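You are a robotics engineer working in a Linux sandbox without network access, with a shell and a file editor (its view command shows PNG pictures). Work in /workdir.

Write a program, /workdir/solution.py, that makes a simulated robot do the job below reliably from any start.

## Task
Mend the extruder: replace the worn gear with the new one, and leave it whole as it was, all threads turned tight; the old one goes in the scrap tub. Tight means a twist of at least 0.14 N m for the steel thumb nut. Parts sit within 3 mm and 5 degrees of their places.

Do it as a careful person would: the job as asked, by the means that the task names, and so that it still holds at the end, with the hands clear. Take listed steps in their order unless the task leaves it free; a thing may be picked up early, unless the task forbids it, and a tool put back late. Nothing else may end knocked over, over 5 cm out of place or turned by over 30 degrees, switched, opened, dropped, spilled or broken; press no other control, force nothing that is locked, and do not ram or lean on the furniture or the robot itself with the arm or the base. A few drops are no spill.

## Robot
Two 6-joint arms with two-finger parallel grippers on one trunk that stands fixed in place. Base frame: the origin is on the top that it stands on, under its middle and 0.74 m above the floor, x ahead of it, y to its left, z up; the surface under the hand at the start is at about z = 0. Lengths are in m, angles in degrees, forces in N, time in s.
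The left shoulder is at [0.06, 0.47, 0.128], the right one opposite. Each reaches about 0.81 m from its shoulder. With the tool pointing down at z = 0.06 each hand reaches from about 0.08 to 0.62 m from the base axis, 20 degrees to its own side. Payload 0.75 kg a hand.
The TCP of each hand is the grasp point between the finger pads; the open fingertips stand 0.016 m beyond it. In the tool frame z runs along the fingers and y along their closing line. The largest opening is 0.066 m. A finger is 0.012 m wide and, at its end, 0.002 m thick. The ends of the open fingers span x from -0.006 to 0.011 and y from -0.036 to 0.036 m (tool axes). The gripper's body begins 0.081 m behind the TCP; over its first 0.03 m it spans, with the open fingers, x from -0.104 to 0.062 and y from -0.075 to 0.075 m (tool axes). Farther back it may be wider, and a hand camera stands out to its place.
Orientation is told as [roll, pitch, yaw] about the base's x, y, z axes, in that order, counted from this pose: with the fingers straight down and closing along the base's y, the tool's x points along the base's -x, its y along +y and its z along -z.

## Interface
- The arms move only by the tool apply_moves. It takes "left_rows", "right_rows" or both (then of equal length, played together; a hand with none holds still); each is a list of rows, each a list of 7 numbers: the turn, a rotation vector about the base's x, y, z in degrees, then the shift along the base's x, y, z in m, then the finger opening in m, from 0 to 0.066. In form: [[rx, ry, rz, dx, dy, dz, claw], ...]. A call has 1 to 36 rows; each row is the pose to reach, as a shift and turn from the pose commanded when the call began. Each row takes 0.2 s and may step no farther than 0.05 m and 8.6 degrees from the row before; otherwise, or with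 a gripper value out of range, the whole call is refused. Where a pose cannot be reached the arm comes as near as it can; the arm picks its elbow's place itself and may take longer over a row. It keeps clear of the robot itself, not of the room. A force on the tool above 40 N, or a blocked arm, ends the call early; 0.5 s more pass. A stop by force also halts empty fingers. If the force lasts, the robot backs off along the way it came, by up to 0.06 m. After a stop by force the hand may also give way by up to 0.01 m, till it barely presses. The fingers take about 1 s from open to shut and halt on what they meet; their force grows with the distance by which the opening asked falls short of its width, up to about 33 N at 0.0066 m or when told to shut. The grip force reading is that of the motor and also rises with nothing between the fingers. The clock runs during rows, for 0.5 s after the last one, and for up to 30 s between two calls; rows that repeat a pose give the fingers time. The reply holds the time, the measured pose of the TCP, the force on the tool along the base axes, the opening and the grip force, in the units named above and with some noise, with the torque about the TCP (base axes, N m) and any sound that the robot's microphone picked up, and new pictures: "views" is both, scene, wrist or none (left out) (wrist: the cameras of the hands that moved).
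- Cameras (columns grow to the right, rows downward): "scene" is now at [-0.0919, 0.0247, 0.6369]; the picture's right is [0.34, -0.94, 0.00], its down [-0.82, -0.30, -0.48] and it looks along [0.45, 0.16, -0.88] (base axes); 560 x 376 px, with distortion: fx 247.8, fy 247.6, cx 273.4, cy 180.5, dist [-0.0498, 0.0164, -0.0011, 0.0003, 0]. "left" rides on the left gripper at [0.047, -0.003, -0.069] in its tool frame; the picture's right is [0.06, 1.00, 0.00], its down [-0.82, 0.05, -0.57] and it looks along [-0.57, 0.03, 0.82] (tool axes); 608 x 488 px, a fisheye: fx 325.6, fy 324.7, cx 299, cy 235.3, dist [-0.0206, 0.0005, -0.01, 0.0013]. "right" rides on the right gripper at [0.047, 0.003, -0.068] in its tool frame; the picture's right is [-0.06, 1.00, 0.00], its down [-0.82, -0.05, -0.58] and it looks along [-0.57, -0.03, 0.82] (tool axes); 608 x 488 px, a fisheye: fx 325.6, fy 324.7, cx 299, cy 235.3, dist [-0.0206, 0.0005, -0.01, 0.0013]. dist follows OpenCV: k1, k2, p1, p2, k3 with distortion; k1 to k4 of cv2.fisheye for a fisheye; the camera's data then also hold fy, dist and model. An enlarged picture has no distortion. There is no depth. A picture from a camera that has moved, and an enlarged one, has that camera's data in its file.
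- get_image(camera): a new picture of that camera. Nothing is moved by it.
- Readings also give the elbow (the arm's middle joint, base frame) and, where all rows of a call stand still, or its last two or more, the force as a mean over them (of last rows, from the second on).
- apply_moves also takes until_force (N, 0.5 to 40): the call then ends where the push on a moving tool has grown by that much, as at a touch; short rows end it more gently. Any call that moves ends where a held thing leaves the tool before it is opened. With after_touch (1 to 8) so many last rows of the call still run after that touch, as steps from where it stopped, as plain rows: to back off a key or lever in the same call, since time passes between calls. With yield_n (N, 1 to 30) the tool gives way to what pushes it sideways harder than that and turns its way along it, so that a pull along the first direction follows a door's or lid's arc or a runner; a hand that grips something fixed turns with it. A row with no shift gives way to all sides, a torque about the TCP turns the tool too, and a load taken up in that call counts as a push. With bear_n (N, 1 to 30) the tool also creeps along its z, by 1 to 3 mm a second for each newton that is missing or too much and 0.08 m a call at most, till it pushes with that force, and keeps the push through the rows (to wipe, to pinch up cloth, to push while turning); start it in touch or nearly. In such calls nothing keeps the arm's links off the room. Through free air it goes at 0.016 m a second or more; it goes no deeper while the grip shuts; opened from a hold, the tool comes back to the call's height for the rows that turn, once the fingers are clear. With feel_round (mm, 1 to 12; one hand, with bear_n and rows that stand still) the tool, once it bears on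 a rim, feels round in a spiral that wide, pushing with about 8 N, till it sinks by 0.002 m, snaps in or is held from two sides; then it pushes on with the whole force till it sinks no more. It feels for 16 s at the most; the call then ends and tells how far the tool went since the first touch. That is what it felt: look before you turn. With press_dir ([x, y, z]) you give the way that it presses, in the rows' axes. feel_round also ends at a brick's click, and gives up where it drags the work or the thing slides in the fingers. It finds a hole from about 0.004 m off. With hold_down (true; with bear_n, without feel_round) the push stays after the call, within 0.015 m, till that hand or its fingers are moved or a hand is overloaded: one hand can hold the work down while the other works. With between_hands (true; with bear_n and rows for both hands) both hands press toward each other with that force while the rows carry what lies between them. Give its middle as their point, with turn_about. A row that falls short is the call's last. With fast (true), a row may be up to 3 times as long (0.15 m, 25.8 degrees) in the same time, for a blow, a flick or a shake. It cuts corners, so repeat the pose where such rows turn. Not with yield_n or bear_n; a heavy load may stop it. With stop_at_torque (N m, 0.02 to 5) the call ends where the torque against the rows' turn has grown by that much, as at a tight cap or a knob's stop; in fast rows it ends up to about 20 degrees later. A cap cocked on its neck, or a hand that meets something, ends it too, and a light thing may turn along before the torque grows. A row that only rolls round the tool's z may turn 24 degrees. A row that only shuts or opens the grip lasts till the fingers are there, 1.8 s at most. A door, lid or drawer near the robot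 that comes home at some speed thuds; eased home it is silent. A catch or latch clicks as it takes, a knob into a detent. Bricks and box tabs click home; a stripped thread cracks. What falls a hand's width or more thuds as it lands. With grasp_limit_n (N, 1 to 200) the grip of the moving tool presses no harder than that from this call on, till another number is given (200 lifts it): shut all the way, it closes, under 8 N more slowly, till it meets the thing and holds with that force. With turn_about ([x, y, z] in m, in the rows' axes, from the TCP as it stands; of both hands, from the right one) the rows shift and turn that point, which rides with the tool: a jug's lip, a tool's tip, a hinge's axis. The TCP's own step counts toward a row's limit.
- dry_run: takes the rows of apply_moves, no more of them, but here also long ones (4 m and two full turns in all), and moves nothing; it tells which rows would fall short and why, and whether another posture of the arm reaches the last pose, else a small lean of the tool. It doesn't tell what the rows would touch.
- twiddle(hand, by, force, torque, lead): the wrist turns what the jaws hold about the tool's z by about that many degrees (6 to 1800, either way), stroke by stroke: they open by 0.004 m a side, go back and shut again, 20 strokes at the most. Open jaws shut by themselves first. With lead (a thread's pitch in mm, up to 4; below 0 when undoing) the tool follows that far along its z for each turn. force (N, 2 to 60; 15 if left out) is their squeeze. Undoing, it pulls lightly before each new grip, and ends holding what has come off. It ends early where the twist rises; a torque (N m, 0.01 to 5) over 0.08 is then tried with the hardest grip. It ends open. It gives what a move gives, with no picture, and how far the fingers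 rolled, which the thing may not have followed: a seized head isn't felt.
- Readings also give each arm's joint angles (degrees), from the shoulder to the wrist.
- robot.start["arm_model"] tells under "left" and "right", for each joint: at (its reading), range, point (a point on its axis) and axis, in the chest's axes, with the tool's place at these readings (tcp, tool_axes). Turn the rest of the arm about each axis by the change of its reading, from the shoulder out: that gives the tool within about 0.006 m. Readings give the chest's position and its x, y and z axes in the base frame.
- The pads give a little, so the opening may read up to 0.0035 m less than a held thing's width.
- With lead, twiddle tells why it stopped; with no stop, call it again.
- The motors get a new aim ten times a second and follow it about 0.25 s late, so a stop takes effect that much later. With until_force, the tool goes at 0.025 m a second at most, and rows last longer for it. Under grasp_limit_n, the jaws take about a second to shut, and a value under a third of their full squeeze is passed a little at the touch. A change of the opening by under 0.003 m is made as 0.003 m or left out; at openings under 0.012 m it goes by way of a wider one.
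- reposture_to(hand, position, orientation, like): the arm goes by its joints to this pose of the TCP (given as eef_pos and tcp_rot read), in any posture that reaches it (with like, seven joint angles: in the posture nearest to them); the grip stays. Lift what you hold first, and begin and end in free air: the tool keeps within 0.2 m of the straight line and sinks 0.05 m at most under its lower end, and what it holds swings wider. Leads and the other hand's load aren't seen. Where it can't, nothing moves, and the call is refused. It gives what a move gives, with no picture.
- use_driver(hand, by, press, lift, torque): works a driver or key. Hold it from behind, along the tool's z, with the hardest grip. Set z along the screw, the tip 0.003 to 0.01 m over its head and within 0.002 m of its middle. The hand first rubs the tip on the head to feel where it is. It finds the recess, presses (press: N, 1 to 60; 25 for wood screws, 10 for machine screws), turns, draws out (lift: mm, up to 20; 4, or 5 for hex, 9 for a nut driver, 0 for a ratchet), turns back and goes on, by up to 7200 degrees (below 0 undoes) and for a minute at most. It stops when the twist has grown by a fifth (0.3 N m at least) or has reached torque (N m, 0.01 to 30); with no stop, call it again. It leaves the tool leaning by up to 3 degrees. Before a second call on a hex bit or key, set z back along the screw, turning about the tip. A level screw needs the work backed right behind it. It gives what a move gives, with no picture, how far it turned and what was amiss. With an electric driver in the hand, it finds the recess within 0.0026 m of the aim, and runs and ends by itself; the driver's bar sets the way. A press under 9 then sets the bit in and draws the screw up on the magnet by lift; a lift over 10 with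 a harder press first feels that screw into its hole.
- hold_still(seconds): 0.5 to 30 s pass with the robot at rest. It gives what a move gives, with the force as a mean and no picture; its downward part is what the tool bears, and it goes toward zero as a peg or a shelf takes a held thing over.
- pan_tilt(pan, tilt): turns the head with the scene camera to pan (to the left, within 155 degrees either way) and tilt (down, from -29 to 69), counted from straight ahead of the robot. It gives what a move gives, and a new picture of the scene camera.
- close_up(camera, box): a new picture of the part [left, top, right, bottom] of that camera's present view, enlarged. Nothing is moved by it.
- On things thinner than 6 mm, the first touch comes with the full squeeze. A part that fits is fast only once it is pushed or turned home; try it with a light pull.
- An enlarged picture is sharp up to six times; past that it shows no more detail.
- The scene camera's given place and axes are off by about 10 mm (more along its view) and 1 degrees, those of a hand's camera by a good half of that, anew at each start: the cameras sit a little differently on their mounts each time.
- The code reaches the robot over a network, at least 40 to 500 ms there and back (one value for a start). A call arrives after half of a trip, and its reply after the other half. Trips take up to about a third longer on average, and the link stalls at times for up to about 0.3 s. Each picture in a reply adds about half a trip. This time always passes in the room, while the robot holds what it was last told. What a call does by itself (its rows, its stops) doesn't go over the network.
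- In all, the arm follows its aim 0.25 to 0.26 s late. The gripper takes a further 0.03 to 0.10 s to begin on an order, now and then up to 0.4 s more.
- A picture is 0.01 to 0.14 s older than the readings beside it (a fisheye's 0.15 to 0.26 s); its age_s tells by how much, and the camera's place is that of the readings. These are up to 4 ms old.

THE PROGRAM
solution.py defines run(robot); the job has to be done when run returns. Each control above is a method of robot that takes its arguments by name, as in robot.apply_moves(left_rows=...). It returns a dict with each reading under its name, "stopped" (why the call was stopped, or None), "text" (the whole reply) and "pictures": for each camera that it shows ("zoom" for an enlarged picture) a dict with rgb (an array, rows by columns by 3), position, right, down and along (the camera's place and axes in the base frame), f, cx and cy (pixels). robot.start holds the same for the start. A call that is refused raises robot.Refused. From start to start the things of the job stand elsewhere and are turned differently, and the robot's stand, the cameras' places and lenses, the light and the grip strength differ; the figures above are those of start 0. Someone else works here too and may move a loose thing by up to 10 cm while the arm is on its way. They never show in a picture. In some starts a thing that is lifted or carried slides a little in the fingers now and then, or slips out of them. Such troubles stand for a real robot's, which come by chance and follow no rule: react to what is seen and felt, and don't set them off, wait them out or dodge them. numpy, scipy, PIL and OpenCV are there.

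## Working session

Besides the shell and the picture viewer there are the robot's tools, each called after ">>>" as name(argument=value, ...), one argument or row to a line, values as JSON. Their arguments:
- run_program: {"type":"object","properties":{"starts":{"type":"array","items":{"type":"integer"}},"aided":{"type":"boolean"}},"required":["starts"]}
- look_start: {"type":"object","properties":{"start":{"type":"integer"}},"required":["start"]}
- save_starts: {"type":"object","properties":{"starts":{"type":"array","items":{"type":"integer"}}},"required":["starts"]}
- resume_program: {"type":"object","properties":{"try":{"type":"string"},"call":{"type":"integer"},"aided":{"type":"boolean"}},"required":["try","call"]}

Start 0 reads:
clock: 0.0
left_eef_pos: [0.2169, 0.192, 0.2586]
left_tcp_rot: [0.6, 0.4, -0.1]
left_ft_force: [-0.3, 0.3, 0.1]
left_moment: [0.01, 0.04, 0.0]
left_width: 0.066
left_gripper_force: 0.1
left_joint angles: [60.5, -7.0, 0.0, 92.1, 0.1, 95.5, 60.3]
left_elbow: [0.0712, 0.4499, 0.433]
right_eef_pos: [0.2277, -0.6427, 0.3249]
right_tcp_rot: [0.4, 0.6, -0.1]
right_ft_force: [-0.6, 0.5, -0.4]
right_moment: [0.03, 0.02, 0.02]
right_width: 0.066
right_gripper_force: 0.0
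right_joint angles: [-45.8, -19.1, 0.0, 90.9, -0.2, 108.9, -45.7]
right_elbow: [0.0308, -0.44, 0.4309]
chest position: [-0.0001, -0.0001, 0.128]
chest axes: [[1.0, 0.0, 0.0], [0.0, 1.0, 0.0], [0.0, 0.0, 1.0]]
head pan, tilt: [20.0, 61.3]
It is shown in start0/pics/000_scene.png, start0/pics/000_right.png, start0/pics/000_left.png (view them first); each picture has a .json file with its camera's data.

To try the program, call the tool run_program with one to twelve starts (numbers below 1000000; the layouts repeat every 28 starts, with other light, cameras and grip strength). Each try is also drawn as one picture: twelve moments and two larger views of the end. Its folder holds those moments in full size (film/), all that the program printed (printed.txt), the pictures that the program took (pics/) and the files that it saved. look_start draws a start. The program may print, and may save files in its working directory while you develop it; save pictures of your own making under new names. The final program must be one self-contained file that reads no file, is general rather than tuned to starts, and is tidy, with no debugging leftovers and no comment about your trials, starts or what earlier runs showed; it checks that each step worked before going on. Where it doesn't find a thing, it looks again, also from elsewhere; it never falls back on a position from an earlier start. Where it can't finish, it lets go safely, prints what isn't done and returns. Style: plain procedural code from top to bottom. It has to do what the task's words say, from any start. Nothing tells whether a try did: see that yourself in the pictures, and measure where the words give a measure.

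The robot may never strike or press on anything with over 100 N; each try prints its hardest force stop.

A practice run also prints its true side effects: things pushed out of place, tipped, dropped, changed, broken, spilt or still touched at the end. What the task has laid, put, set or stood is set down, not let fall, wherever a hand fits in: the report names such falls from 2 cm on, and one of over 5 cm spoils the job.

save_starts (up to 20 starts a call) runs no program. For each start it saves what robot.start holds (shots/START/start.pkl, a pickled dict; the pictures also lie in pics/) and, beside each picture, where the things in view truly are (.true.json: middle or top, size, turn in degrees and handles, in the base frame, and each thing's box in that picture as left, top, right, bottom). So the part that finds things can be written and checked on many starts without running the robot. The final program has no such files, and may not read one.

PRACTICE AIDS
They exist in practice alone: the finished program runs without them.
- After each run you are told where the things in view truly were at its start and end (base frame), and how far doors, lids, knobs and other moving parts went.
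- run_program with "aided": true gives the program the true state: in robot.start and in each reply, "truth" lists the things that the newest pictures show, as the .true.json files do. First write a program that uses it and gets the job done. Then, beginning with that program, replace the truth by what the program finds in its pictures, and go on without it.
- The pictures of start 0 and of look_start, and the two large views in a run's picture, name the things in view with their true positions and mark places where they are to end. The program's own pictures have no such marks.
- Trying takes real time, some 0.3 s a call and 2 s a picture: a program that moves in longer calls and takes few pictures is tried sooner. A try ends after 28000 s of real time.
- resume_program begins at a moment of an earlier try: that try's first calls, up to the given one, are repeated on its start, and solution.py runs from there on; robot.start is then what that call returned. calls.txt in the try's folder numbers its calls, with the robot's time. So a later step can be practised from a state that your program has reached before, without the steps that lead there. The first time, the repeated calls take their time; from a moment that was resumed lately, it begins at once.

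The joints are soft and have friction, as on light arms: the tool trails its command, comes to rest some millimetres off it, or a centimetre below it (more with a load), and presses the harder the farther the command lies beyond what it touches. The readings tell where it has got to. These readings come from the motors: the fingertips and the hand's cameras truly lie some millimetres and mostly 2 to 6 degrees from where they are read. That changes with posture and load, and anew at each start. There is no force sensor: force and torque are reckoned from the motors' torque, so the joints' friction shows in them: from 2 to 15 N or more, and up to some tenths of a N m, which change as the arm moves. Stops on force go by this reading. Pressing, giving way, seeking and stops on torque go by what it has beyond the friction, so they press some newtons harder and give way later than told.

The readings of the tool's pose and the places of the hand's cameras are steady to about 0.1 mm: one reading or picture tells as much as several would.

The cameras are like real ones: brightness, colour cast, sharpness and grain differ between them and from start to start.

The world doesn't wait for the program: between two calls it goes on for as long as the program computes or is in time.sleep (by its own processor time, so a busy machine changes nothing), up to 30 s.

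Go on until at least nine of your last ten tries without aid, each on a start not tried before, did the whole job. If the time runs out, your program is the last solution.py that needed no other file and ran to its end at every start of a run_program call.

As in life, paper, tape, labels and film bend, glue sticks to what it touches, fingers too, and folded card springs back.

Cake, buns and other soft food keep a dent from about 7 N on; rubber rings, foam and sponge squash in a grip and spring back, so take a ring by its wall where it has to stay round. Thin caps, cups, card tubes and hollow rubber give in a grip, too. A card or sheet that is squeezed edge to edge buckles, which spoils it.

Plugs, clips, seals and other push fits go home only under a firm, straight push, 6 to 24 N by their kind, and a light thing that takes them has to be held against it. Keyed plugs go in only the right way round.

```bash
cd /workdir; ls -laR . | head -60; cat start0/pics/*.json
```

```text
.:
total 16
drwxr-xr-x  4 agent agent 4096 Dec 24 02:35 .
drwxr-xr-x 22 root  root  4096 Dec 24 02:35 ..
drwxr-xr-x  2 agent agent 4096 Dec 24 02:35 pics
drwxr-xr-x  3 agent agent 4096 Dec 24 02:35 start0

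./pics:
total 8
drwxr-xr-x 2 agent agent 4096 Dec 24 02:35 .
drwxr-xr-x 4 agent agent 4096 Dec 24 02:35 ..

./start0:
total 12
drwxr-xr-x 3 agent agent 4096 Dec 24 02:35 .
drwxr-xr-x 4 agent agent 4096 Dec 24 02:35 ..
drwxr-xr-x 2 agent agent 4096 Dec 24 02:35 pics

./start0/pics:
total 1016
drwxr-xr-x 2 agent agent   4096 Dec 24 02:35 .
drwxr-xr-x 3 agent agent   4096 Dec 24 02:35 ..
-rw-r--r-- 1 agent agent    270 Jan  1  1970 000_left.json
-rw-r--r-- 1 agent agent 414336 Jan  1  1970 000_left.png
-rw-r--r-- 1 agent agent    273 Jan  1  1970 000_right.json
-rw-r--r-- 1 agent agent 302744 Jan  1  1970 000_right.png
-rw-r--r-- 1 agent agent    275 Jan  1  1970 000_scene.json
-rw-r--r-- 1 agent agent 298394 Jan  1  1970 000_scene.png
{"position": [0.171, 0.1891, 0.3278], "right": [-0.0591, 0.9982, 0.0111], "down": [0.8205, 0.0423, 0.57], "along": [0.5685, 0.0428, -0.8216], "f": 325.6, "cx": 299.0, "cy": 235.3, "fy": 324.7, "dist": [-0.0206, 0.0005, -0.01, 0.0013], "model": "fisheye", "age_s": 0.219}{"position": [0.1817, -0.6392, 0.3939], "right": [0.061, 0.9981, 0.0073], "down": [0.8219, -0.0544, 0.567], "along": [0.5663, -0.0286, -0.8237], "f": 325.6, "cx": 299.0, "cy": 235.3, "fy": 324.7, "dist": [-0.0206, 0.0005, -0.01, 0.0013], "model": "fisheye", "age_s": 0.162}{"position": [-0.0919, 0.0247, 0.6369], "right": [0.342, -0.9397, 0.0], "down": [-0.824, -0.2999, -0.4807], "along": [0.4518, 0.1644, -0.8769], "f": 247.8, "cx": 273.4, "cy": 180.5, "fy": 247.6, "dist": [-0.0498, 0.0164, -0.0011, 0.0003, 0], "model": "radial", "age_s": 0.12}
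```

View /workdir/start0/pics/000_scene.png

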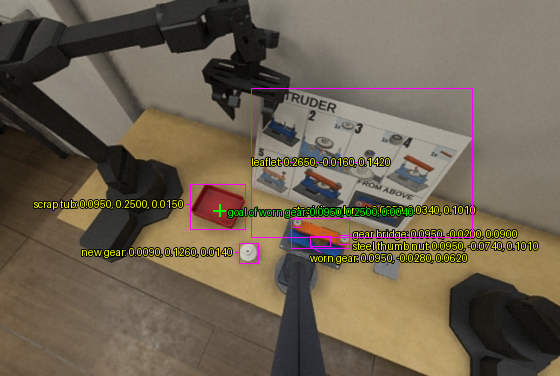

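View /workdir/start0/pics/000_left.png

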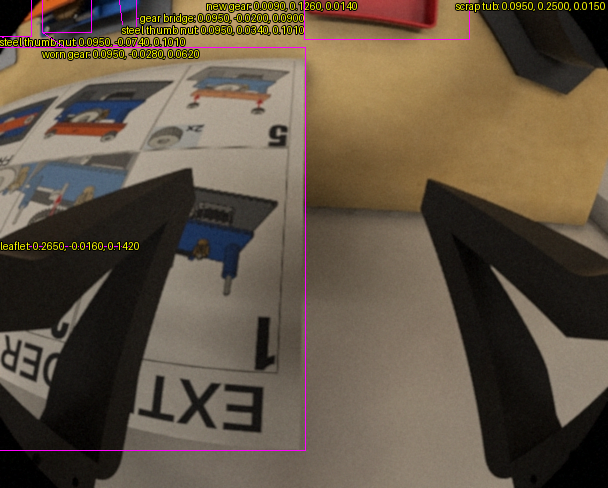

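View /workdir/start0/pics/000_right.png

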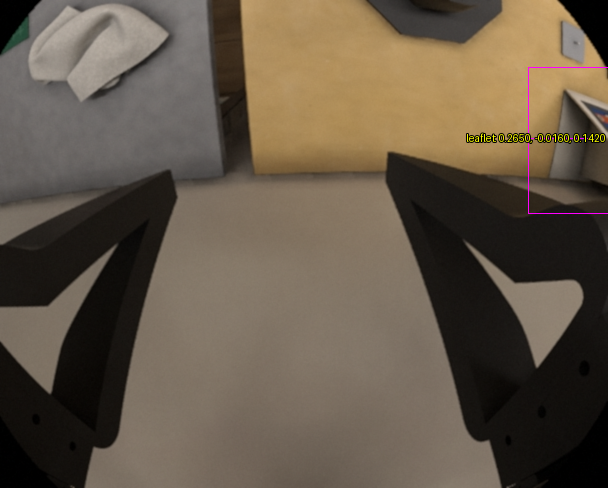

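>>> save_starts(
  starts=[0,1,2,3,4,5,6,7,8,9,10,11,12,13,14,15,16,17,18,19],
)

```text
shots/0: start.pkl, pics/000_scene.true.json, pics/000_right.true.json, pics/000_left.true.json
shots/1: start.pkl, pics/000_scene.true.json, pics/000_right.true.json, pics/000_left.true.json
shots/2: start.pkl, pics/000_scene.true.json, pics/000_right.true.json, pics/000_left.true.json
shots/3: start.pkl, pics/000_scene.true.json, pics/000_right.true.json, pics/000_left.true.json
shots/4: start.pkl, pics/000_scene.true.json, pics/000_right.true.json, pics/000_left.true.json
shots/5: start.pkl, pics/000_scene.true.json, pics/000_right.true.json, pics/000_left.true.json
shots/6: start.pkl, pics/000_scene.true.json, pics/000_right.true.json, pics/000_left.true.json
shots/7: start.pkl, pics/000_scene.true.json, pics/000_right.true.json, pics/000_left.true.json
shots/8: start.pkl, pics/000_scene.true.json, pics/000_right.true.json, pics/000_left.true.json
shots/9: start.pkl, pics/000_scene.true.json, pics/000_right.true.json, pics/000_left.true.json
shots/10: start.pkl, pics/000_scene.true.json, pics/000_right.true.json, pics/000_left.true.json
shots/11: start.pkl, pics/000_scene.true.json, pics/000_right.true.json, pics/000_left.true.json
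shots/12: start.pkl, pics/000_scene.true.json, pics/000_right.true.json, pics/000_left.true.json
shots/13: start.pkl, pics/000_scene.true.json, pics/000_right.true.json, pics/000_left.true.json
shots/14: start.pkl, pics/000_scene.true.json, pics/000_right.true.json, pics/000_left.true.json
shots/15: start.pkl, pics/000_scene.true.json, pics/000_right.true.json, pics/000_left.true.json
shots/16: start.pkl, pics/000_scene.true.json, pics/000_right.true.json, pics/000_left.true.json
shots/17: start.pkl, pics/000_scene.true.json, pics/000_right.true.json, pics/000_left.true.json
shots/18: start.pkl, pics/000_scene.true.json, pics/000_right.true.json, pics/000_left.true.json
shots/19: start.pkl, pics/000_scene.true.json, pics/000_right.true.json, pics/000_left.true.json
```

>>> look_start(
  start=1,
)

```text
clock: 0.0
left_eef_pos: [0.2999, 0.4699, 0.3056]
left_tcp_rot: [0.2, -27.9, -0.3]
left_ft_force: [-0.1, 0.6, 0.3]
left_moment: [0.02, -0.02, -0.04]
left_width: 0.066
left_gripper_force: 0.1
left_joint angles: [0.1, -38.8, 0.0, 112.7, -0.1, 78.3, -0.1]
left_elbow: [-0.0821, 0.4699, 0.399]
right_eef_pos: [0.2205, -0.2769, 0.3118]
right_tcp_rot: [-0.4, 0.5, 0.1]
right_ft_force: [0.0, -0.1, 0.6]
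right_moment: [-0.01, -0.02, 0.0]
right_width: 0.066
right_gripper_force: 0.0
right_joint angles: [50.2, -18.0, 0.0, 92.5, 0.2, 106.1, 50.0]
right_elbow: [0.037, -0.498, 0.432]
chest position: [-0.0, 0.0002, 0.1281]
chest axes: [[1.0, 0.0, 0.0], [0.0, 1.0, 0.0], [0.0, 0.0, 1.0]]
head pan, tilt: [0.5, 68.8]
pictures: runs/002_start1/pics/000_scene.png, runs/002_start1/pics/000_right.png, runs/002_start1/pics/000_left.png
```

```bash
cd /workdir; ls -R shots/0 runs; cat shots/0/pics/000_scene.true.json; python3 -c "
import pickle
d=pickle.load(open('shots/0/start.pkl','rb'))
for k,v in d.items():
    if k=='pictures':
        for c,p in v.items(): print(c,{a:(b if a!='rgb' else b.shape) for a,b in p.items()})
    else: print(k,repr(v))
"; nproc; free -g; python3 -V; pip list 2>/dev/null
```

```text
runs:
002_start1

runs/002_start1:
pics

runs/002_start1/pics:
000_left.json
000_left.png
000_right.json
000_right.png
000_scene.json
000_scene.png

shots/0:
pics
start.pkl

shots/0/pics:
000_left.json
000_left.png
000_left.true.json
000_right.json
000_right.png
000_right.true.json
000_scene.json
000_scene.png
000_scene.true.json
{"time_s": 0.0, "things": [{"name": "new gear", "centre": [0.009, 0.126, 0.014], "size": [0.047, 0.047, 0.028], "yaw": -104.0, "tilt": 0, "foot_top_z": [0.0, 0.028], "box": [239, 243, 258, 263]}, {"name": "gear bridge", "centre": [0.095, -0.02, 0.09], "size": [0.128, 0.024, 0.01], "yaw": -90.0, "tilt": 0, "foot_top_z": [0.085, 0.095], "box": [291, 218, 349, 248]}, {"name": "steel thumb nut", "centre": [0.095, 0.034, 0.101], "size": [0.018, 0.018, 0.012], "yaw": -90.0, "tilt": 0, "foot_top_z": [0.095, 0.107], "box": [293, 219, 301, 227]}, {"name": "steel thumb nut", "centre": [0.095, -0.074, 0.101], "size": [0.018, 0.018, 0.012], "yaw": -90.0, "tilt":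 0, "foot_top_z": [0.095, 0.107], "box": [339, 235, 349, 244]}, {"name": "worn gear", "centre": [0.095, -0.028, 0.062], "size": [0.047, 0.047, 0.028], "yaw": -90.0, "tilt": 0, "foot_top_z": [0.048, 0.076], "box": [310, 236, 330, 246]}, {"name": "scrap tub", "top": [0.095, 0.25, 0.004], "size": [0.11, 0.08], "yaw": -90.0}, {"name": "leaflet", "centre": [0.265, -0.016, 0.142], "size": [0.42, 0.155, 0.283], "yaw": -89.0, "tilt": 0, "foot_top_z": [0.0, 0.283], "box": [251, 88, 472, 237]}, {"name": "scrap tub", "centre": [0.095, 0.25, 0.015], "size": [0.12, 0.09, 0.03], "yaw": -90.0, "tilt": 0, "foot_top_z": [0.0, 0.03], "box": [190, 184, 245, 229]}]}stopped None
text 'clock: 0.0\nleft_eef_pos: [0.2169, 0.192, 0.2586]\nleft_tcp_rot: [0.6, 0.4, -0.1]\nleft_ft_force: [-0.3, 0.3, 0.1]\nleft_moment: [0.01, 0.04, 0.0]\nleft_width: 0.066\nleft_gripper_force: 0.1\nleft_joint angles: [60.5, -7.0, 0.0, 92.1, 0.1, 95.5, 60.3]\nleft_elbow: [0.0712, 0.4499, 0.433]\nright_eef_pos: [0.2277, -0.6427, 0.3249]\nright_tcp_rot: [0.4, 0.6, -0.1]\nright_ft_force: [-0.6, 0.5, -0.4]\nright_moment: [0.03, 0.02, 0.02]\nright_width: 0.066\nright_gripper_force: 0.0\nright_joint angles: [-45.8, -19.1, 0.0, 90.9, -0.2, 108.9, -45.7]\nright_elbow: [0.0308, -0.44, 0.4309]\nchest position: [-0.0001, -0.0001, 0.128]\nchest axes: [[1.0, 0.0, 0.0], [0.0, 1.0, 0.0], [0.0, 0.0, 1.0]]\nhead pan, tilt: [20.0, 61.3]'
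clock 0.0
left_eef_pos [0.2169, 0.192, 0.2586]
left_tcp_rot [0.6, 0.4, -0.1]
left_ft_force [-0.3, 0.3, 0.1]
left_moment [0.01, 0.04, 0.0]
left_width 0.066
left_gripper_force 0.1
left_joint angles [60.5, -7.0, 0.0, 92.1, 0.1, 95.5, 60.3]
left_elbow [0.0712, 0.4499, 0.433]
right_eef_pos [0.2277, -0.6427, 0.3249]
right_tcp_rot [0.4, 0.6, -0.1]
right_ft_force [-0.6, 0.5, -0.4]
right_moment [0.03, 0.02, 0.02]
right_width 0.066
right_gripper_force 0.0
right_joint angles [-45.8, -19.1, 0.0, 90.9, -0.2, 108.9, -45.7]
right_elbow [0.0308, -0.44, 0.4309]
chest position [-0.0001, -0.0001, 0.128]
chest axes [[1.0, 0.0, 0.0], [0.0, 1.0, 0.0], [0.0, 0.0, 1.0]]
head pan, tilt [20.0, 61.3]
scene {'position': array([-0.0919,  0.0247,  0.6369]), 'right': array([ 0.342 , -0.9397,  0.    ]), 'down': array([-0.824 , -0.2999, -0.4807]), 'along': array([ 0.4518,  0.1644, -0.8769]), 'f': 247.8, 'cx': 273.4, 'cy': 180.5, 'fy': 247.6, 'dist': array([-0.0498,  0.0164, -0.0011,  0.0003,  0.    ]), 'model': 'radial', 'age_s': 0.12, 'rgb': (376, 560, 3)}
right {'position': array([ 0.1817, -0.6392,  0.3939]), 'right': array([0.061 , 0.9981, 0.0073]), 'down': array([ 0.8219, -0.0544,  0.567 ]), 'along': array([ 0.5663, -0.0286, -0.8237]), 'f': 325.6, 'cx': 299.0, 'cy': 235.3, 'fy': 324.7, 'dist': array([-0.0206,  0.0005, -0.01  ,  0.0013]), 'model': 'fisheye', 'age_s': 0.162, 'rgb': (488, 608, 3)}
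left {'position': array([0.171 , 0.1891, 0.3278]), 'right': array([-0.0591,  0.9982,  0.0111]), 'down': array([0.8205, 0.0423, 0.57  ]), 'along': array([ 0.5685,  0.0428, -0.8216]), 'f': 325.6, 'cx': 299.0, 'cy': 235.3, 'fy': 324.7, 'dist': array([-0.0206,  0.0005, -0.01  ,  0.0013]), 'model': 'fisheye', 'age_s': 0.219, 'rgb': (488, 608, 3)}
arm_model {'left': {'at': [60.49, -6.96, 0.0, 92.13, 0.11, 95.54, 60.33], 'range': [[-175.0, 175.0], [-104.0, 70.0], [0.0, 0.0], [2.0, 178.0], [-175.0, 175.0], [-105.0, 126.0], [-175.0, 175.0]], 'point': [[0.06, 0.47, -0.048], [0.06, 0.47, 0.0], [0.06, 0.47, 0.0], [0.0712, 0.4502, 0.305], [0.1694, 0.2768, 0.3219], [0.2185, 0.1901, 0.3303], [0.2176, 0.1911, 0.2256]], 'axis': [[0.0, 0.0, -1.0], [0.8702, 0.4926, 0.0], [0.0, 0.0, 0.0], [0.8702, 0.4926, 0.0], [-0.4909, 0.8672, -0.0842], [0.8703, 0.4925, -0.0019], [0.0078, -0.0099, 0.9999]], 'slides': [False, False, False, False, False, False, False], 'tcp': [0.217, 0.192, 0.1306], 'tool_axes': [[-1.0, 0.0021, 0.007], [0.0021, 0.9999, 0.0099], [-0.007, 0.0099, -0.9999]]}, 'right': {'at': [-45.75, -19.1, 0.0, 90.91, -0.16, 108.9, -45.71], 'range': [[-175.0, 175.0], [-104.0, 70.0], [0.0, 0.0], [2.0, 178.0], [-175.0, 175.0], [-105.0, 126.0], [-175.0, 175.0]], 'point': [[0.06, -0.47, -0.048], [0.06, -0.47, 0.0], [0.06, -0.47, 0.0], [0.0308, -0.44, 0.303], [0.1633, -0.5761, 0.3655], [0.2296, -0.6441, 0.3967], [0.2285, -0.6434, 0.2919]], 'axis': [[0.0, 0.0, 1.0], [0.7163, 0.6978, 0.0], [0.0, 0.0, 0.0], [0.7163, 0.6978, 0.0], [0.6629, -0.6805, 0.3122], [0.7169, 0.6971, -0.0026], [-0.0105, 0.0071, -0.9999]], 'slides': [False, False, False, False, False, False, False], 'tcp': [0.2276, -0.6427, 0.1969], 'tool_axes': [[-1.0, 0.0024, 0.0097], [0.0025, 1.0, 0.0071], [-0.0097, 0.0071, -0.9999]]}}
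2
               total        used        free      shared  buff/cache   available
Mem:               3           0           3           0           0           3
Swap:              0           0           0
Python 3.13.15
```

View /workdir/runs/002_start1/pics/000_scene.png

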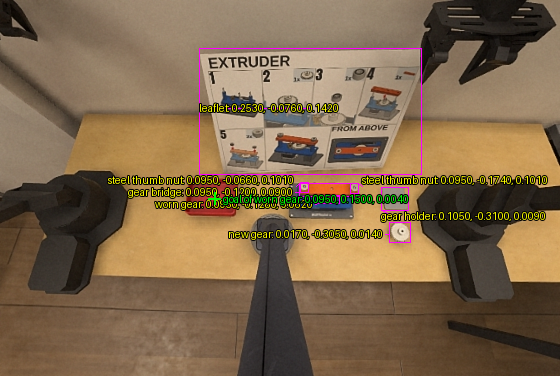

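>>> save_starts(
  starts=[20,21,22,23,24,25,26,27],
)

```text
shots/20: start.pkl, pics/000_scene.true.json, pics/000_right.true.json, pics/000_left.true.json
shots/21: start.pkl, pics/000_scene.true.json, pics/000_right.true.json, pics/000_left.true.json
shots/22: start.pkl, pics/000_scene.true.json, pics/000_right.true.json, pics/000_left.true.json
shots/23: start.pkl, pics/000_scene.true.json, pics/000_right.true.json, pics/000_left.true.json
shots/24: start.pkl, pics/000_scene.true.json, pics/000_right.true.json, pics/000_left.true.json
shots/25: start.pkl, pics/000_scene.true.json, pics/000_right.true.json, pics/000_left.true.json
shots/26: start.pkl, pics/000_scene.true.json, pics/000_right.true.json, pics/000_left.true.json
shots/27: start.pkl, pics/000_scene.true.json, pics/000_right.true.json, pics/000_left.true.json
```

```bash
cd /workdir; cat > tab.py <<'E'
import json,pickle,glob
import numpy as np
from PIL import Image
for s in range(28):
    d=pickle.load(open(f'shots/{s}/start.pkl','rb'))
    th={}
    for c in ['scene','left','right']:
        for t in json.load(open(f'shots/{s}/pics/000_{c}.true.json'))['things']:
            if 'centre' in t: th[(t['name'],tuple(t['centre']))]=t
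    print('==',s,'L',d['left_eef_pos'],d['left_tcp_rot'],'R',d['right_eef_pos'],d['right_tcp_rot'],d['head pan, tilt'],d['pictures']['scene']['position'])
    for k,t in sorted(th.items()):
        print('   ',t['name'],t['centre'],t['size'],t['yaw'],t['foot_top_z'])
E
python3 tab.py
```

```text
== 0 L [0.2169, 0.192, 0.2586] [0.6, 0.4, -0.1] R [0.2277, -0.6427, 0.3249] [0.4, 0.6, -0.1] [20.0, 61.3] [-0.0919  0.0247  0.6369]
    gear bridge [0.095, -0.02, 0.09] [0.128, 0.024, 0.01] -90.0 [0.085, 0.095]
    leaflet [0.265, -0.016, 0.142] [0.42, 0.155, 0.283] -89.0 [0.0, 0.283]
    new gear [0.009, 0.126, 0.014] [0.047, 0.047, 0.028] -104.0 [0.0, 0.028]
    scrap tub [0.095, 0.25, 0.015] [0.12, 0.09, 0.03] -90.0 [0.0, 0.03]
    steel thumb nut [0.095, -0.074, 0.101] [0.018, 0.018, 0.012] -90.0 [0.095, 0.107]
    steel thumb nut [0.095, 0.034, 0.101] [0.018, 0.018, 0.012] -90.0 [0.095, 0.107]
    worn gear [0.095, -0.028, 0.062] [0.047, 0.047, 0.028] -90.0 [0.048, 0.076]
== 1 L [0.2999, 0.4699, 0.3056] [0.2, -27.9, -0.3] R [0.2205, -0.2769, 0.3118] [-0.4, 0.5, 0.1] [0.5, 68.8] [-9.870e-02  6.000e-04  6.281e-01]
    gear bridge [0.095, -0.12, 0.09] [0.128, 0.024, 0.01] -90.0 [0.085, 0.095]
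    gear holder [0.105, -0.31, 0.009] [0.06, 0.06, 0.017] -90.0 [0.0, 0.017]
    leaflet [0.253, -0.076, 0.142] [0.42, 0.155, 0.283] -86.0 [0.0, 0.283]
    new gear [0.017, -0.305, 0.014] [0.047, 0.047, 0.028] 126.0 [0.0, 0.028]
    steel thumb nut [0.095, -0.174, 0.101] [0.018, 0.018, 0.012] -90.0 [0.095, 0.107]
    steel thumb nut [0.095, -0.066, 0.101] [0.018, 0.018, 0.012] -90.0 [0.095, 0.107]
    worn gear [0.095, -0.128, 0.062] [0.047, 0.047, 0.028] -90.0 [0.048, 0.076]
== 2 L [0.2276, 0.6426, 0.321] [-0.5, 0.5, 0.2] R [0.2278, -0.6427, 0.3255] [0.2, 0.5, -0.2] [2.6, 67.8] [-0.0972  0.0029  0.6291]
    gear bridge [0.095, -0.02, 0.09] [0.128, 0.024, 0.01] -90.0 [0.085, 0.095]
    new gear [0.014, -0.259, 0.014] [0.047, 0.047, 0.028] 176.0 [0.0, 0.028]
    steel thumb nut [0.095, -0.074, 0.101] [0.018, 0.018, 0.012] -90.0 [0.095, 0.107]
    steel thumb nut [0.095, 0.034, 0.101] [0.018, 0.018, 0.012] -90.0 [0.095, 0.107]
    worn gear [0.095, -0.028, 0.062] [0.047, 0.047, 0.028] -90.0 [0.048, 0.076]
== 3 L [0.2024, 0.2084, 0.3438] [0.8, 0.3, -0.1] R [0.2276, -0.6425, 0.3248] [0.4, 0.6, -0.1] [8.5, 68.8] [-0.0993  0.0091  0.6281]
    gear bridge [0.095, -0.02, 0.09] [0.128, 0.024, 0.01] -90.0 [0.085, 0.095]
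    leaflet [0.258, 0.021, 0.142] [0.42, 0.155, 0.283] -90.0 [0.0, 0.283]
    new gear [0.061, 0.115, 0.014] [0.047, 0.047, 0.028] 78.0 [0.0, 0.028]
    scrap tub [0.095, 0.25, 0.015] [0.12, 0.09, 0.03] -90.0 [0.0, 0.03]
    steel thumb nut [0.095, -0.074, 0.101] [0.018, 0.018, 0.012] -90.0 [0.095, 0.107]
    steel thumb nut [0.095, 0.034, 0.101] [0.018, 0.018, 0.012] -90.0 [0.095, 0.107]
    worn gear [0.095, -0.028, 0.062] [0.047, 0.047, 0.028] -90.0 [0.048, 0.076]
== 4 L [0.228, 0.6417, 0.3193] [-0.6, 0.3, 0.0] R [0.2282, -0.6424, 0.3251] [0.5, 0.4, -0.1] [4.6, 68.8] [-0.0989  0.0049  0.6281]
    gear bridge [0.095, -0.02, 0.09] [0.128, 0.024, 0.01] -90.0 [0.085, 0.095]
    new gear [0.076, -0.327, 0.014] [0.047, 0.047, 0.028] 41.0 [0.0, 0.028]
    steel thumb nut [0.095, -0.074, 0.101] [0.018, 0.018, 0.012] -90.0 [0.095, 0.107]
    steel thumb nut [0.095, 0.034, 0.101] [0.018, 0.018, 0.012] -90.0 [0.095, 0.107]
    worn gear [0.095, -0.028, 0.062] [0.047, 0.047, 0.028] -90.0 [0.048, 0.076]
== 5 L [0.2968, 0.4703, 0.3099] [-0.1, -27.4, 0.3] R [0.2282, -0.2708, 0.3171] [-0.7, 0.7, 0.0] [-1.3, 68.8] [-0.0986 -0.0014  0.6281]
    gear bridge [0.095, -0.12, 0.09] [0.128, 0.024, 0.01] -90.0 [0.085, 0.095]
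    gear holder [0.105, -0.31, 0.009] [0.06, 0.06, 0.017] -90.0 [0.0, 0.017]
    leaflet [0.264, -0.146, 0.142] [0.42, 0.155, 0.283] -92.0 [0.0, 0.283]
    new gear [0.12, -0.272, 0.014] [0.047, 0.047, 0.028] 93.0 [0.0, 0.028]
    steel thumb nut [0.095, -0.174, 0.101] [0.018, 0.018, 0.012] -90.0 [0.095, 0.107]
    steel thumb nut [0.095, -0.066, 0.101] [0.018, 0.018, 0.012] -90.0 [0.095, 0.107]
    worn gear [0.095, -0.128, 0.062] [0.047, 0.047, 0.028] -90.0 [0.048, 0.076]
== 6 L [0.2272, 0.6417, 0.2561] [-0.4, 0.4, 0.0] R [0.2221, -0.2761, 0.2589] [-0.5, 0.4, 0.0] [-3.1, 68.8] [-0.0987 -0.0034  0.6281]
    gear bridge [0.095, -0.07, 0.09] [0.128, 0.024, 0.01] -90.0 [0.085, 0.095]
    gear holder [0.105, -0.26, 0.009] [0.06, 0.06, 0.017] -90.0 [0.0, 0.017]
    leaflet [0.264, -0.07, 0.142] [0.42, 0.155, 0.283] -90.0 [0.0, 0.283]
    new gear [0.012, -0.198, 0.014] [0.047, 0.047, 0.028] 32.0 [0.0, 0.028]
    scrap tub [0.123, 0.075, 0.015] [0.12, 0.09, 0.03] -95.0 [0.0, 0.03]
    steel thumb nut [0.095, -0.124, 0.101] [0.018, 0.018, 0.012] -90.0 [0.095, 0.107]
    steel thumb nut [0.095, -0.016, 0.101] [0.018, 0.018, 0.012] -90.0 [0.095, 0.107]
    worn gear [0.095, -0.078, 0.062] [0.047, 0.047, 0.028] -90.0 [0.048, 0.076]
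== 7 L [0.2281, 0.6417, 0.3216] [-0.6, 0.3, 0.1] R [0.2286, -0.6421, 0.3253] [0.5, 0.3, 0.0] [-12.6, 68.8] [-0.1001 -0.0134  0.6281]
    gear bridge [0.095, -0.02, 0.09] [0.128, 0.024, 0.01] -90.0 [0.085, 0.095]
    new gear [0.027, -0.296, 0.014] [0.047, 0.047, 0.028] 119.0 [0.0, 0.028]
    steel thumb nut [0.095, -0.074, 0.101] [0.018, 0.018, 0.012] -90.0 [0.095, 0.107]
    steel thumb nut [0.095, 0.034, 0.101] [0.018, 0.018, 0.012] -90.0 [0.095, 0.107]
    worn gear [0.095, -0.028, 0.062] [0.047, 0.047, 0.028] -90.0 [0.048, 0.076]
== 8 L [0.2275, 0.6424, 0.3201] [-0.4, 0.6, 0.0] R [0.2277, -0.6426, 0.3251] [0.4, 0.6, -0.1] [-14.9, 68.8] [-0.1007 -0.0158  0.6281]
    gear bridge [0.095, -0.02, 0.09] [0.128, 0.024, 0.01] -90.0 [0.085, 0.095]
    new gear [0.01, -0.2, 0.014] [0.047, 0.047, 0.028] -38.0 [0.0, 0.028]
    steel thumb nut [0.095, -0.074, 0.101] [0.018, 0.018, 0.012] -90.0 [0.095, 0.107]
    steel thumb nut [0.095, 0.034, 0.101] [0.018, 0.018, 0.012] -90.0 [0.095, 0.107]
    worn gear [0.095, -0.028, 0.062] [0.047, 0.047, 0.028] -90.0 [0.048, 0.076]
== 9 L [0.3003, 0.4698, 0.3243] [0.0, -28.0, 0.0] R [0.2086, -0.2863, 0.34] [-0.5, 0.4, -0.2] [-9.3, 68.8] [-0.0994 -0.01    0.6282]
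    gear bridge [0.095, -0.12, 0.09] [0.128, 0.024, 0.01] -90.0 [0.085, 0.095]
    gear holder [0.105, -0.31, 0.009] [0.06, 0.06, 0.017] -90.0 [0.0, 0.017]
    leaflet [0.242, -0.141, 0.142] [0.42, 0.155, 0.283] -94.0 [0.0, 0.283]
    new gear [-0.006, -0.296, 0.014] [0.047, 0.047, 0.028] -7.0 [0.0, 0.028]
    steel thumb nut [0.095, -0.174, 0.101] [0.018, 0.018, 0.012] -90.0 [0.095, 0.107]
    steel thumb nut [0.095, -0.066, 0.101] [0.018, 0.018, 0.012] -90.0 [0.095, 0.107]
    worn gear [0.095, -0.128, 0.062] [0.047, 0.047, 0.028] -90.0 [0.048, 0.076]
== 10 L [0.3003, 0.47, 0.3242] [0.3, -28.0, -0.3] R [0.2264, -0.2727, 0.3395] [-0.7, 0.4, 0.0] [-22.0, 65.0] [-0.0977 -0.0251  0.6324]
    gear bridge [0.095, -0.12, 0.09] [0.128, 0.024, 0.01] -90.0 [0.085, 0.095]
    gear holder [0.105, -0.31, 0.009] [0.06, 0.06, 0.017] -90.0 [0.0, 0.017]
    leaflet [0.242, -0.138, 0.142] [0.42, 0.155, 0.283] -89.0 [0.0, 0.283]
    new gear [0.011, -0.31, 0.014] [0.047, 0.047, 0.028] -83.0 [0.0, 0.028]
    steel thumb nut [0.095, -0.174, 0.101] [0.018, 0.018, 0.012] -90.0 [0.095, 0.107]
    steel thumb nut [0.095, -0.066, 0.101] [0.018, 0.018, 0.012] -90.0 [0.095, 0.107]
    worn gear [0.095, -0.128, 0.062] [0.047, 0.047, 0.028] -90.0 [0.048, 0.076]
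== 11 L [0.3003, 0.4696, 0.3238] [0.0, -27.9, 0.0] R [0.2041, -0.2899, 0.338] [-0.4, 0.3, 0.0] [-10.2, 68.8] [-0.0991 -0.011   0.6268]
    gear bridge [0.095, -0.12, 0.09] [0.128, 0.024, 0.01] -90.0 [0.085, 0.095]
    gear holder [-0.007, -0.271, 0.009] [0.06, 0.06, 0.017] -99.0 [0.0, 0.017]
    leaflet [0.264, -0.142, 0.142] [0.42, 0.155, 0.283] -90.0 [0.0, 0.283]
    new gear [0.02, -0.279, 0.019] [0.047, 0.047, 0.028] -113.0 [0.005, 0.033]
    steel thumb nut [0.095, -0.174, 0.101] [0.018, 0.018, 0.012] -90.0 [0.095, 0.107]
    steel thumb nut [0.095, -0.066, 0.101] [0.018, 0.018, 0.012] -90.0 [0.095, 0.107]
    worn gear [0.095, -0.128, 0.062] [0.047, 0.047, 0.028] -90.0 [0.048, 0.076]
== 12 L [0.2276, 0.6426, 0.3219] [-0.4, 0.6, 0.0] R [0.2278, -0.6428, 0.3253] [0.4, 0.5, -0.1] [-14.2, 67.9] [-0.0993 -0.0154  0.629 ]
    gear bridge [0.095, -0.02, 0.09] [0.128, 0.024, 0.01] -90.0 [0.085, 0.095]
    new gear [0.106, -0.287, 0.019] [0.047, 0.047, 0.028] -9.0 [0.005, 0.033]
    steel thumb nut [0.095, -0.074, 0.101] [0.018, 0.018, 0.012] -90.0 [0.095, 0.107]
    steel thumb nut [0.095, 0.034, 0.101] [0.018, 0.018, 0.012] -90.0 [0.095, 0.107]
    worn gear [0.095, -0.028, 0.062] [0.047, 0.047, 0.028] -90.0 [0.048, 0.076]
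== 13 L [0.2996, 0.4713, 0.2782] [0.2, -28.1, 0.1] R [0.1963, -0.2135, 0.2829] [-0.7, 0.2, 0.2] [-15.7, 68.3] [-0.1001 -0.0168  0.6286]
    gear bridge [0.095, -0.12, 0.09] [0.128, 0.024, 0.01] -90.0 [0.085, 0.095]
    gear holder [0.105, -0.31, 0.009] [0.06, 0.06, 0.017] -90.0 [0.0, 0.017]
    leaflet [0.243, -0.105, 0.142] [0.42, 0.155, 0.283] -88.0 [0.0, 0.283]
    new gear [0.186, -0.373, 0.014] [0.047, 0.047, 0.028] 22.0 [0.0, 0.028]
    steel thumb nut [0.095, -0.174, 0.101] [0.018, 0.018, 0.012] -90.0 [0.095, 0.107]
    steel thumb nut [0.095, -0.066, 0.101] [0.018, 0.018, 0.012] -90.0 [0.095, 0.107]
    worn gear [0.095, -0.128, 0.062] [0.047, 0.047, 0.028] -90.0 [0.048, 0.076]
== 14 L [0.3004, 0.4696, 0.324] [0.0, -28.0, 0.0] R [0.1964, -0.2133, 0.3534] [-0.6, 0.2, 0.0] [-15.2, 68.8] [-0.1007 -0.0162  0.6281]
    gear bridge [0.095, -0.12, 0.09] [0.128, 0.024, 0.01] -90.0 [0.085, 0.095]
    gear holder [0.105, -0.31, 0.009] [0.06, 0.06, 0.017] -90.0 [0.0, 0.017]
    leaflet [0.255, -0.1, 0.142] [0.42, 0.155, 0.283] -91.0 [0.0, 0.283]
    new gear [0.118, -0.259, 0.014] [0.047, 0.047, 0.028] -112.0 [0.0, 0.028]
    steel thumb nut [0.095, -0.174, 0.101] [0.018, 0.018, 0.012] -90.0 [0.095, 0.107]
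    steel thumb nut [0.095, -0.066, 0.101] [0.018, 0.018, 0.012] -90.0 [0.095, 0.107]
    worn gear [0.095, -0.128, 0.062] [0.047, 0.047, 0.028] -90.0 [0.048, 0.076]
== 15 L [0.2953, 0.4707, 0.3225] [0.4, -27.5, -0.5] R [0.192, -0.2161, 0.3542] [-0.6, 0.5, 0.0] [-16.8, 62.8] [-0.0927 -0.0203  0.635 ]
    gear bridge [0.095, -0.12, 0.09] [0.128, 0.024, 0.01] -90.0 [0.085, 0.095]
    gear holder [0.105, -0.31, 0.009] [0.06, 0.06, 0.017] -90.0 [0.0, 0.017]
    leaflet [0.249, -0.198, 0.142] [0.42, 0.155, 0.283] -85.0 [0.0, 0.283]
    new gear [0.002, -0.18, 0.014] [0.047, 0.047, 0.028] 60.0 [0.0, 0.028]
    steel thumb nut [0.095, -0.174, 0.101] [0.018, 0.018, 0.012] -90.0 [0.095, 0.107]
    steel thumb nut [0.095, -0.066, 0.101] [0.018, 0.018, 0.012] -90.0 [0.095, 0.107]
    worn gear [0.095, -0.128, 0.062] [0.047, 0.047, 0.028] -90.0 [0.048, 0.076]
== 16 L [0.2272, 0.642, 0.2957] [-0.4, 0.4, 0.1] R [0.2305, -0.1757, 0.2994] [-0.6, 0.4, 0.2] [4.2, 68.8] [-0.0988  0.0045  0.6281]
    gear bridge [0.095, -0.02, 0.09] [0.128, 0.024, 0.01] -90.0 [0.085, 0.095]
    gear holder [0.105, -0.21, 0.009] [0.06, 0.06, 0.017] -90.0 [0.0, 0.017]
    leaflet [0.26, 0.031, 0.142] [0.42, 0.155, 0.283] -87.0 [0.0, 0.283]
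    new gear [0.093, -0.339, 0.014] [0.047, 0.047, 0.028] -177.0 [0.0, 0.028]
    steel thumb nut [0.095, -0.074, 0.101] [0.018, 0.018, 0.012] -90.0 [0.095, 0.107]
    steel thumb nut [0.095, 0.034, 0.101] [0.018, 0.018, 0.012] -90.0 [0.095, 0.107]
    worn gear [0.095, -0.028, 0.062] [0.047, 0.047, 0.028] -90.0 [0.048, 0.076]
== 17 L [0.2978, 0.4702, 0.3224] [0.0, -27.5, 0.1] R [0.1929, -0.2155, 0.3587] [-0.5, 0.4, 0.2] [-4.2, 68.8] [-0.0988 -0.0045  0.6281]
    gear bridge [0.095, -0.12, 0.09] [0.128, 0.024, 0.01] -90.0 [0.085, 0.095]
    gear holder [0.105, -0.31, 0.009] [0.06, 0.06, 0.017] -90.0 [0.0, 0.017]
    leaflet [0.252, -0.087, 0.142] [0.42, 0.155, 0.283] -94.0 [0.0, 0.283]
    new gear [0.17, -0.364, 0.014] [0.047, 0.047, 0.028] -137.0 [0.0, 0.028]
    steel thumb nut [0.095, -0.174, 0.101] [0.018, 0.018, 0.012] -90.0 [0.095, 0.107]
    steel thumb nut [0.095, -0.066, 0.101] [0.018, 0.018, 0.012] -90.0 [0.095, 0.107]
    worn gear [0.095, -0.128, 0.062] [0.047, 0.047, 0.028] -90.0 [0.048, 0.076]
== 18 L [0.2271, 0.6418, 0.2843] [-0.6, 0.4, 0.2] R [0.2242, -0.1833, 0.2907] [-0.6, 0.5, 0.2] [16.1, 65.0] [-0.0957  0.0186  0.6323]
    gear bridge [0.095, -0.07, 0.09] [0.128, 0.024, 0.01] -90.0 [0.085, 0.095]
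    gear holder [0.105, -0.26, 0.009] [0.06, 0.06, 0.017] -90.0 [0.0, 0.017]
    leaflet [0.264, -0.071, 0.142] [0.42, 0.155, 0.283] -88.0 [0.0, 0.283]
    new gear [0.089, 0.083, 0.014] [0.047, 0.047, 0.028] -140.0 [0.0, 0.028]
    steel thumb nut [0.095, -0.124, 0.101] [0.018, 0.018, 0.012] -90.0 [0.095, 0.107]
    steel thumb nut [0.095, -0.016, 0.101] [0.018, 0.018, 0.012] -90.0 [0.095, 0.107]
    worn gear [0.095, -0.078, 0.062] [0.047, 0.047, 0.028] -90.0 [0.048, 0.076]
== 19 L [0.228, 0.642, 0.3196] [-0.5, 0.4, 0.0] R [0.2277, -0.6423, 0.325] [0.5, 0.7, -0.1] [13.6, 66.3] [-0.0966  0.0153  0.6308]
    gear bridge [0.095, -0.02, 0.09] [0.128, 0.024, 0.01] -90.0 [0.085, 0.095]
    new gear [-0.002, -0.248, 0.014] [0.047, 0.047, 0.028] 159.0 [0.0, 0.028]
    steel thumb nut [0.095, -0.074, 0.101] [0.018, 0.018, 0.012] -90.0 [0.095, 0.107]
    steel thumb nut [0.095, 0.034, 0.101] [0.018, 0.018, 0.012] -90.0 [0.095, 0.107]
    worn gear [0.095, -0.028, 0.062] [0.047, 0.047, 0.028] -90.0 [0.048, 0.076]
== 20 L [0.3003, 0.4701, 0.3236] [0.1, -27.9, -0.1] R [0.2322, -0.3481, 0.3795] [-0.5, 0.6, -0.2] [-11.9, 68.8] [-0.0999 -0.0127  0.6282]
    gear bridge [0.095, -0.12, 0.09] [0.128, 0.024, 0.01] -90.0 [0.085, 0.095]
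    gear holder [0.105, -0.31, 0.009] [0.06, 0.06, 0.017] -90.0 [0.0, 0.017]
    leaflet [0.268, -0.115, 0.142] [0.42, 0.155, 0.283] -91.0 [0.0, 0.283]
    new gear [-0.002, -0.179, 0.014] [0.047, 0.047, 0.028] 29.0 [0.0, 0.028]
    steel thumb nut [0.095, -0.174, 0.101] [0.018, 0.018, 0.012] -90.0 [0.095, 0.107]
    steel thumb nut [0.095, -0.066, 0.101] [0.018, 0.018, 0.012] -90.0 [0.095, 0.107]
    worn gear [0.095, -0.128, 0.062] [0.047, 0.047, 0.028] -90.0 [0.048, 0.076]
== 21 L [0.3005, 0.4698, 0.3244] [0.0, -28.1, 0.0] R [0.1965, -0.2125, 0.259] [-0.6, 0.5, 0.2] [-5.1, 64.8] [-0.0929 -0.0061  0.6326]
    gear bridge [0.095, -0.12, 0.09] [0.128, 0.024, 0.01] -90.0 [0.085, 0.095]
    gear holder [0.105, -0.31, 0.009] [0.06, 0.06, 0.017] -90.0 [0.0, 0.017]
    leaflet [0.254, -0.167, 0.142] [0.42, 0.155, 0.283] -87.0 [0.0, 0.283]
    new gear [-0.002, -0.217, 0.014] [0.047, 0.047, 0.028] -83.0 [0.0, 0.028]
    steel thumb nut [0.095, -0.174, 0.101] [0.018, 0.018, 0.012] -90.0 [0.095, 0.107]
    steel thumb nut [0.095, -0.066, 0.101] [0.018, 0.018, 0.012] -90.0 [0.095, 0.107]
    worn gear [0.095, -0.128, 0.062] [0.047, 0.047, 0.028] -90.0 [0.048, 0.076]
== 22 L [0.2271, 0.6426, 0.3251] [-0.4, 0.5, 0.1] R [0.2217, -0.1868, 0.2585] [-0.7, 0.3, -0.1] [-2.9, 60.2] [-0.0861 -0.0037  0.6382]
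    gear bridge [0.095, -0.02, 0.09] [0.128, 0.024, 0.01] -90.0 [0.085, 0.095]
    gear holder [0.105, -0.21, 0.009] [0.06, 0.06, 0.017] -90.0 [0.0, 0.017]
    leaflet [0.258, -0.073, 0.142] [0.42, 0.155, 0.283] -91.0 [0.0, 0.283]
    new gear [0.056, -0.335, 0.014] [0.047, 0.047, 0.028] -26.0 [0.0, 0.028]
    steel thumb nut [0.095, -0.074, 0.101] [0.018, 0.018, 0.012] -90.0 [0.095, 0.107]
    steel thumb nut [0.095, 0.034, 0.101] [0.018, 0.018, 0.012] -90.0 [0.095, 0.107]
    worn gear [0.095, -0.028, 0.062] [0.047, 0.047, 0.028] -90.0 [0.048, 0.076]
== 23 L [0.2999, 0.4695, 0.2886] [0.0, -27.9, -0.1] R [0.2231, -0.2749, 0.2943] [-0.4, 0.5, 0.1] [-19.7, 68.8] [-0.1022 -0.0207  0.6281]
    gear bridge [0.095, -0.12, 0.09] [0.128, 0.024, 0.01] -90.0 [0.085, 0.095]
    gear holder [0.105, -0.31, 0.009] [0.06, 0.06, 0.017] -90.0 [0.0, 0.017]
    leaflet [0.249, -0.145, 0.142] [0.42, 0.155, 0.283] -92.0 [0.0, 0.283]
    new gear [0.092, -0.267, 0.014] [0.047, 0.047, 0.028] -57.0 [0.0, 0.028]
    steel thumb nut [0.095, -0.174, 0.101] [0.018, 0.018, 0.012] -90.0 [0.095, 0.107]
    steel thumb nut [0.095, -0.066, 0.101] [0.018, 0.018, 0.012] -90.0 [0.095, 0.107]
    worn gear [0.095, -0.128, 0.062] [0.047, 0.047, 0.028] -90.0 [0.048, 0.076]
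== 24 L [0.3, 0.4702, 0.3238] [0.0, -27.9, 0.1] R [0.2224, -0.2765, 0.3373] [-0.5, 0.2, 0.1] [-0.5, 68.6] [-9.840e-02 -6.000e-04  6.282e-01]
    gear bridge [0.095, -0.12, 0.09] [0.128, 0.024, 0.01] -90.0 [0.085, 0.095]
    gear holder [0.034, -0.258, 0.009] [0.06, 0.06, 0.017] -84.0 [0.0, 0.017]
    leaflet [0.253, -0.174, 0.142] [0.42, 0.155, 0.283] -88.0 [0.0, 0.283]
    new gear [0.013, -0.287, 0.019] [0.047, 0.047, 0.028] -43.0 [0.005, 0.033]
    steel thumb nut [0.095, -0.174, 0.101] [0.018, 0.018, 0.012] -90.0 [0.095, 0.107]
    steel thumb nut [0.095, -0.066, 0.101] [0.018, 0.018, 0.012] -90.0 [0.095, 0.107]
    worn gear [0.095, -0.128, 0.062] [0.047, 0.047, 0.028] -90.0 [0.048, 0.076]
== 25 L [0.2273, 0.6417, 0.2753] [-0.5, 0.5, 0.1] R [0.1955, -0.2142, 0.2795] [-0.8, 0.2, 0.3] [21.5, 66.8] [-0.1002  0.0236  0.6302]
    gear bridge [0.095, -0.07, 0.09] [0.128, 0.024, 0.01] -90.0 [0.085, 0.095]
    gear holder [0.105, -0.26, 0.009] [0.06, 0.06, 0.017] -90.0 [0.0, 0.017]
    leaflet [0.243, -0.018, 0.142] [0.42, 0.155, 0.283] -92.0 [0.0, 0.283]
    new gear [0.082, -0.163, 0.014] [0.047, 0.047, 0.028] 135.0 [0.0, 0.028]
    steel thumb nut [0.095, -0.124, 0.101] [0.018, 0.018, 0.012] -90.0 [0.095, 0.107]
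    steel thumb nut [0.095, -0.016, 0.101] [0.018, 0.018, 0.012] -90.0 [0.095, 0.107]
    worn gear [0.095, -0.078, 0.062] [0.047, 0.047, 0.028] -90.0 [0.048, 0.076]
== 26 L [0.228, 0.6425, 0.3195] [-0.4, 0.5, 0.2] R [0.2283, -0.6429, 0.3255] [0.3, 0.5, -0.1] [-6.9, 68.8] [-0.0991 -0.0074  0.6281]
    gear bridge [0.095, -0.02, 0.09] [0.128, 0.024, 0.01] -90.0 [0.085, 0.095]
    new gear [0.004, -0.242, 0.014] [0.047, 0.047, 0.028] 92.0 [0.0, 0.028]
    steel thumb nut [0.095, -0.074, 0.101] [0.018, 0.018, 0.012] -90.0 [0.095, 0.107]
    steel thumb nut [0.095, 0.034, 0.101] [0.018, 0.018, 0.012] -90.0 [0.095, 0.107]
    worn gear [0.095, -0.028, 0.062] [0.047, 0.047, 0.028] -90.0 [0.048, 0.076]
== 27 L [0.299, 0.4702, 0.3231] [0.2, -27.7, -0.4] R [0.2317, -0.2679, 0.3589] [-0.5, 0.5, -0.3] [-9.7, 68.4] [-0.099  -0.0104  0.6285]
    gear bridge [0.095, -0.12, 0.09] [0.128, 0.024, 0.01] -90.0 [0.085, 0.095]
    gear holder [0.105, -0.31, 0.009] [0.06, 0.06, 0.017] -90.0 [0.0, 0.017]
    leaflet [0.271, -0.139, 0.142] [0.42, 0.155, 0.283] -90.0 [0.0, 0.283]
    new gear [0.14, -0.248, 0.014] [0.047, 0.047, 0.028] 70.0 [0.0, 0.028]
    steel thumb nut [0.095, -0.174, 0.101] [0.018, 0.018, 0.012] -90.0 [0.095, 0.107]
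    steel thumb nut [0.095, -0.066, 0.101] [0.018, 0.018, 0.012] -90.0 [0.095, 0.107]
    worn gear [0.095, -0.128, 0.062] [0.047, 0.047, 0.028] -90.0 [0.048, 0.076]
```

```bash
cd /workdir; mkdir -p tmp; python3 -c "
from PIL import Image
for k in range(0,28,6):
    M=Image.new('RGB',(560*3,376*2))
    for i in range(6):
        if k+i<28: M.paste(Image.open(f'shots/{k+i}/pics/000_scene.png'),(560*(i%3),376*(i//3)))
    M.save(f'tmp/m{k}.png')
"; python3 -c "import cv2,scipy,numpy;print(cv2.__version__,scipy.__version__,numpy.__version__)"; python3 -c "import matplotlib" ; python3 -c "import torch"; python3 -c "import sklearn"; which gcc g++
```

```text
4.12.0 1.16.1 2.3.5Traceback (most recent call last):
  File "<string>", line 1, in <module>
    import matplotlib
ModuleNotFoundError: No module named 'matplotlib'
Traceback (most recent call last):
  File "<string>", line 1, in <module>
    import torch
ModuleNotFoundError: No module named 'torch'
Traceback (most recent call last):
  File "<string>", line 1, in <module>
    import sklearn
ModuleNotFoundError: No module named 'sklearn'
which: no gcc in (/usr/local/sbin:/usr/local/bin:/usr/sbin:/usr/bin:/sbin:/bin)
which: no g++ in (/usr/local/sbin:/usr/local/bin:/usr/sbin:/usr/bin:/sbin:/bin)
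```

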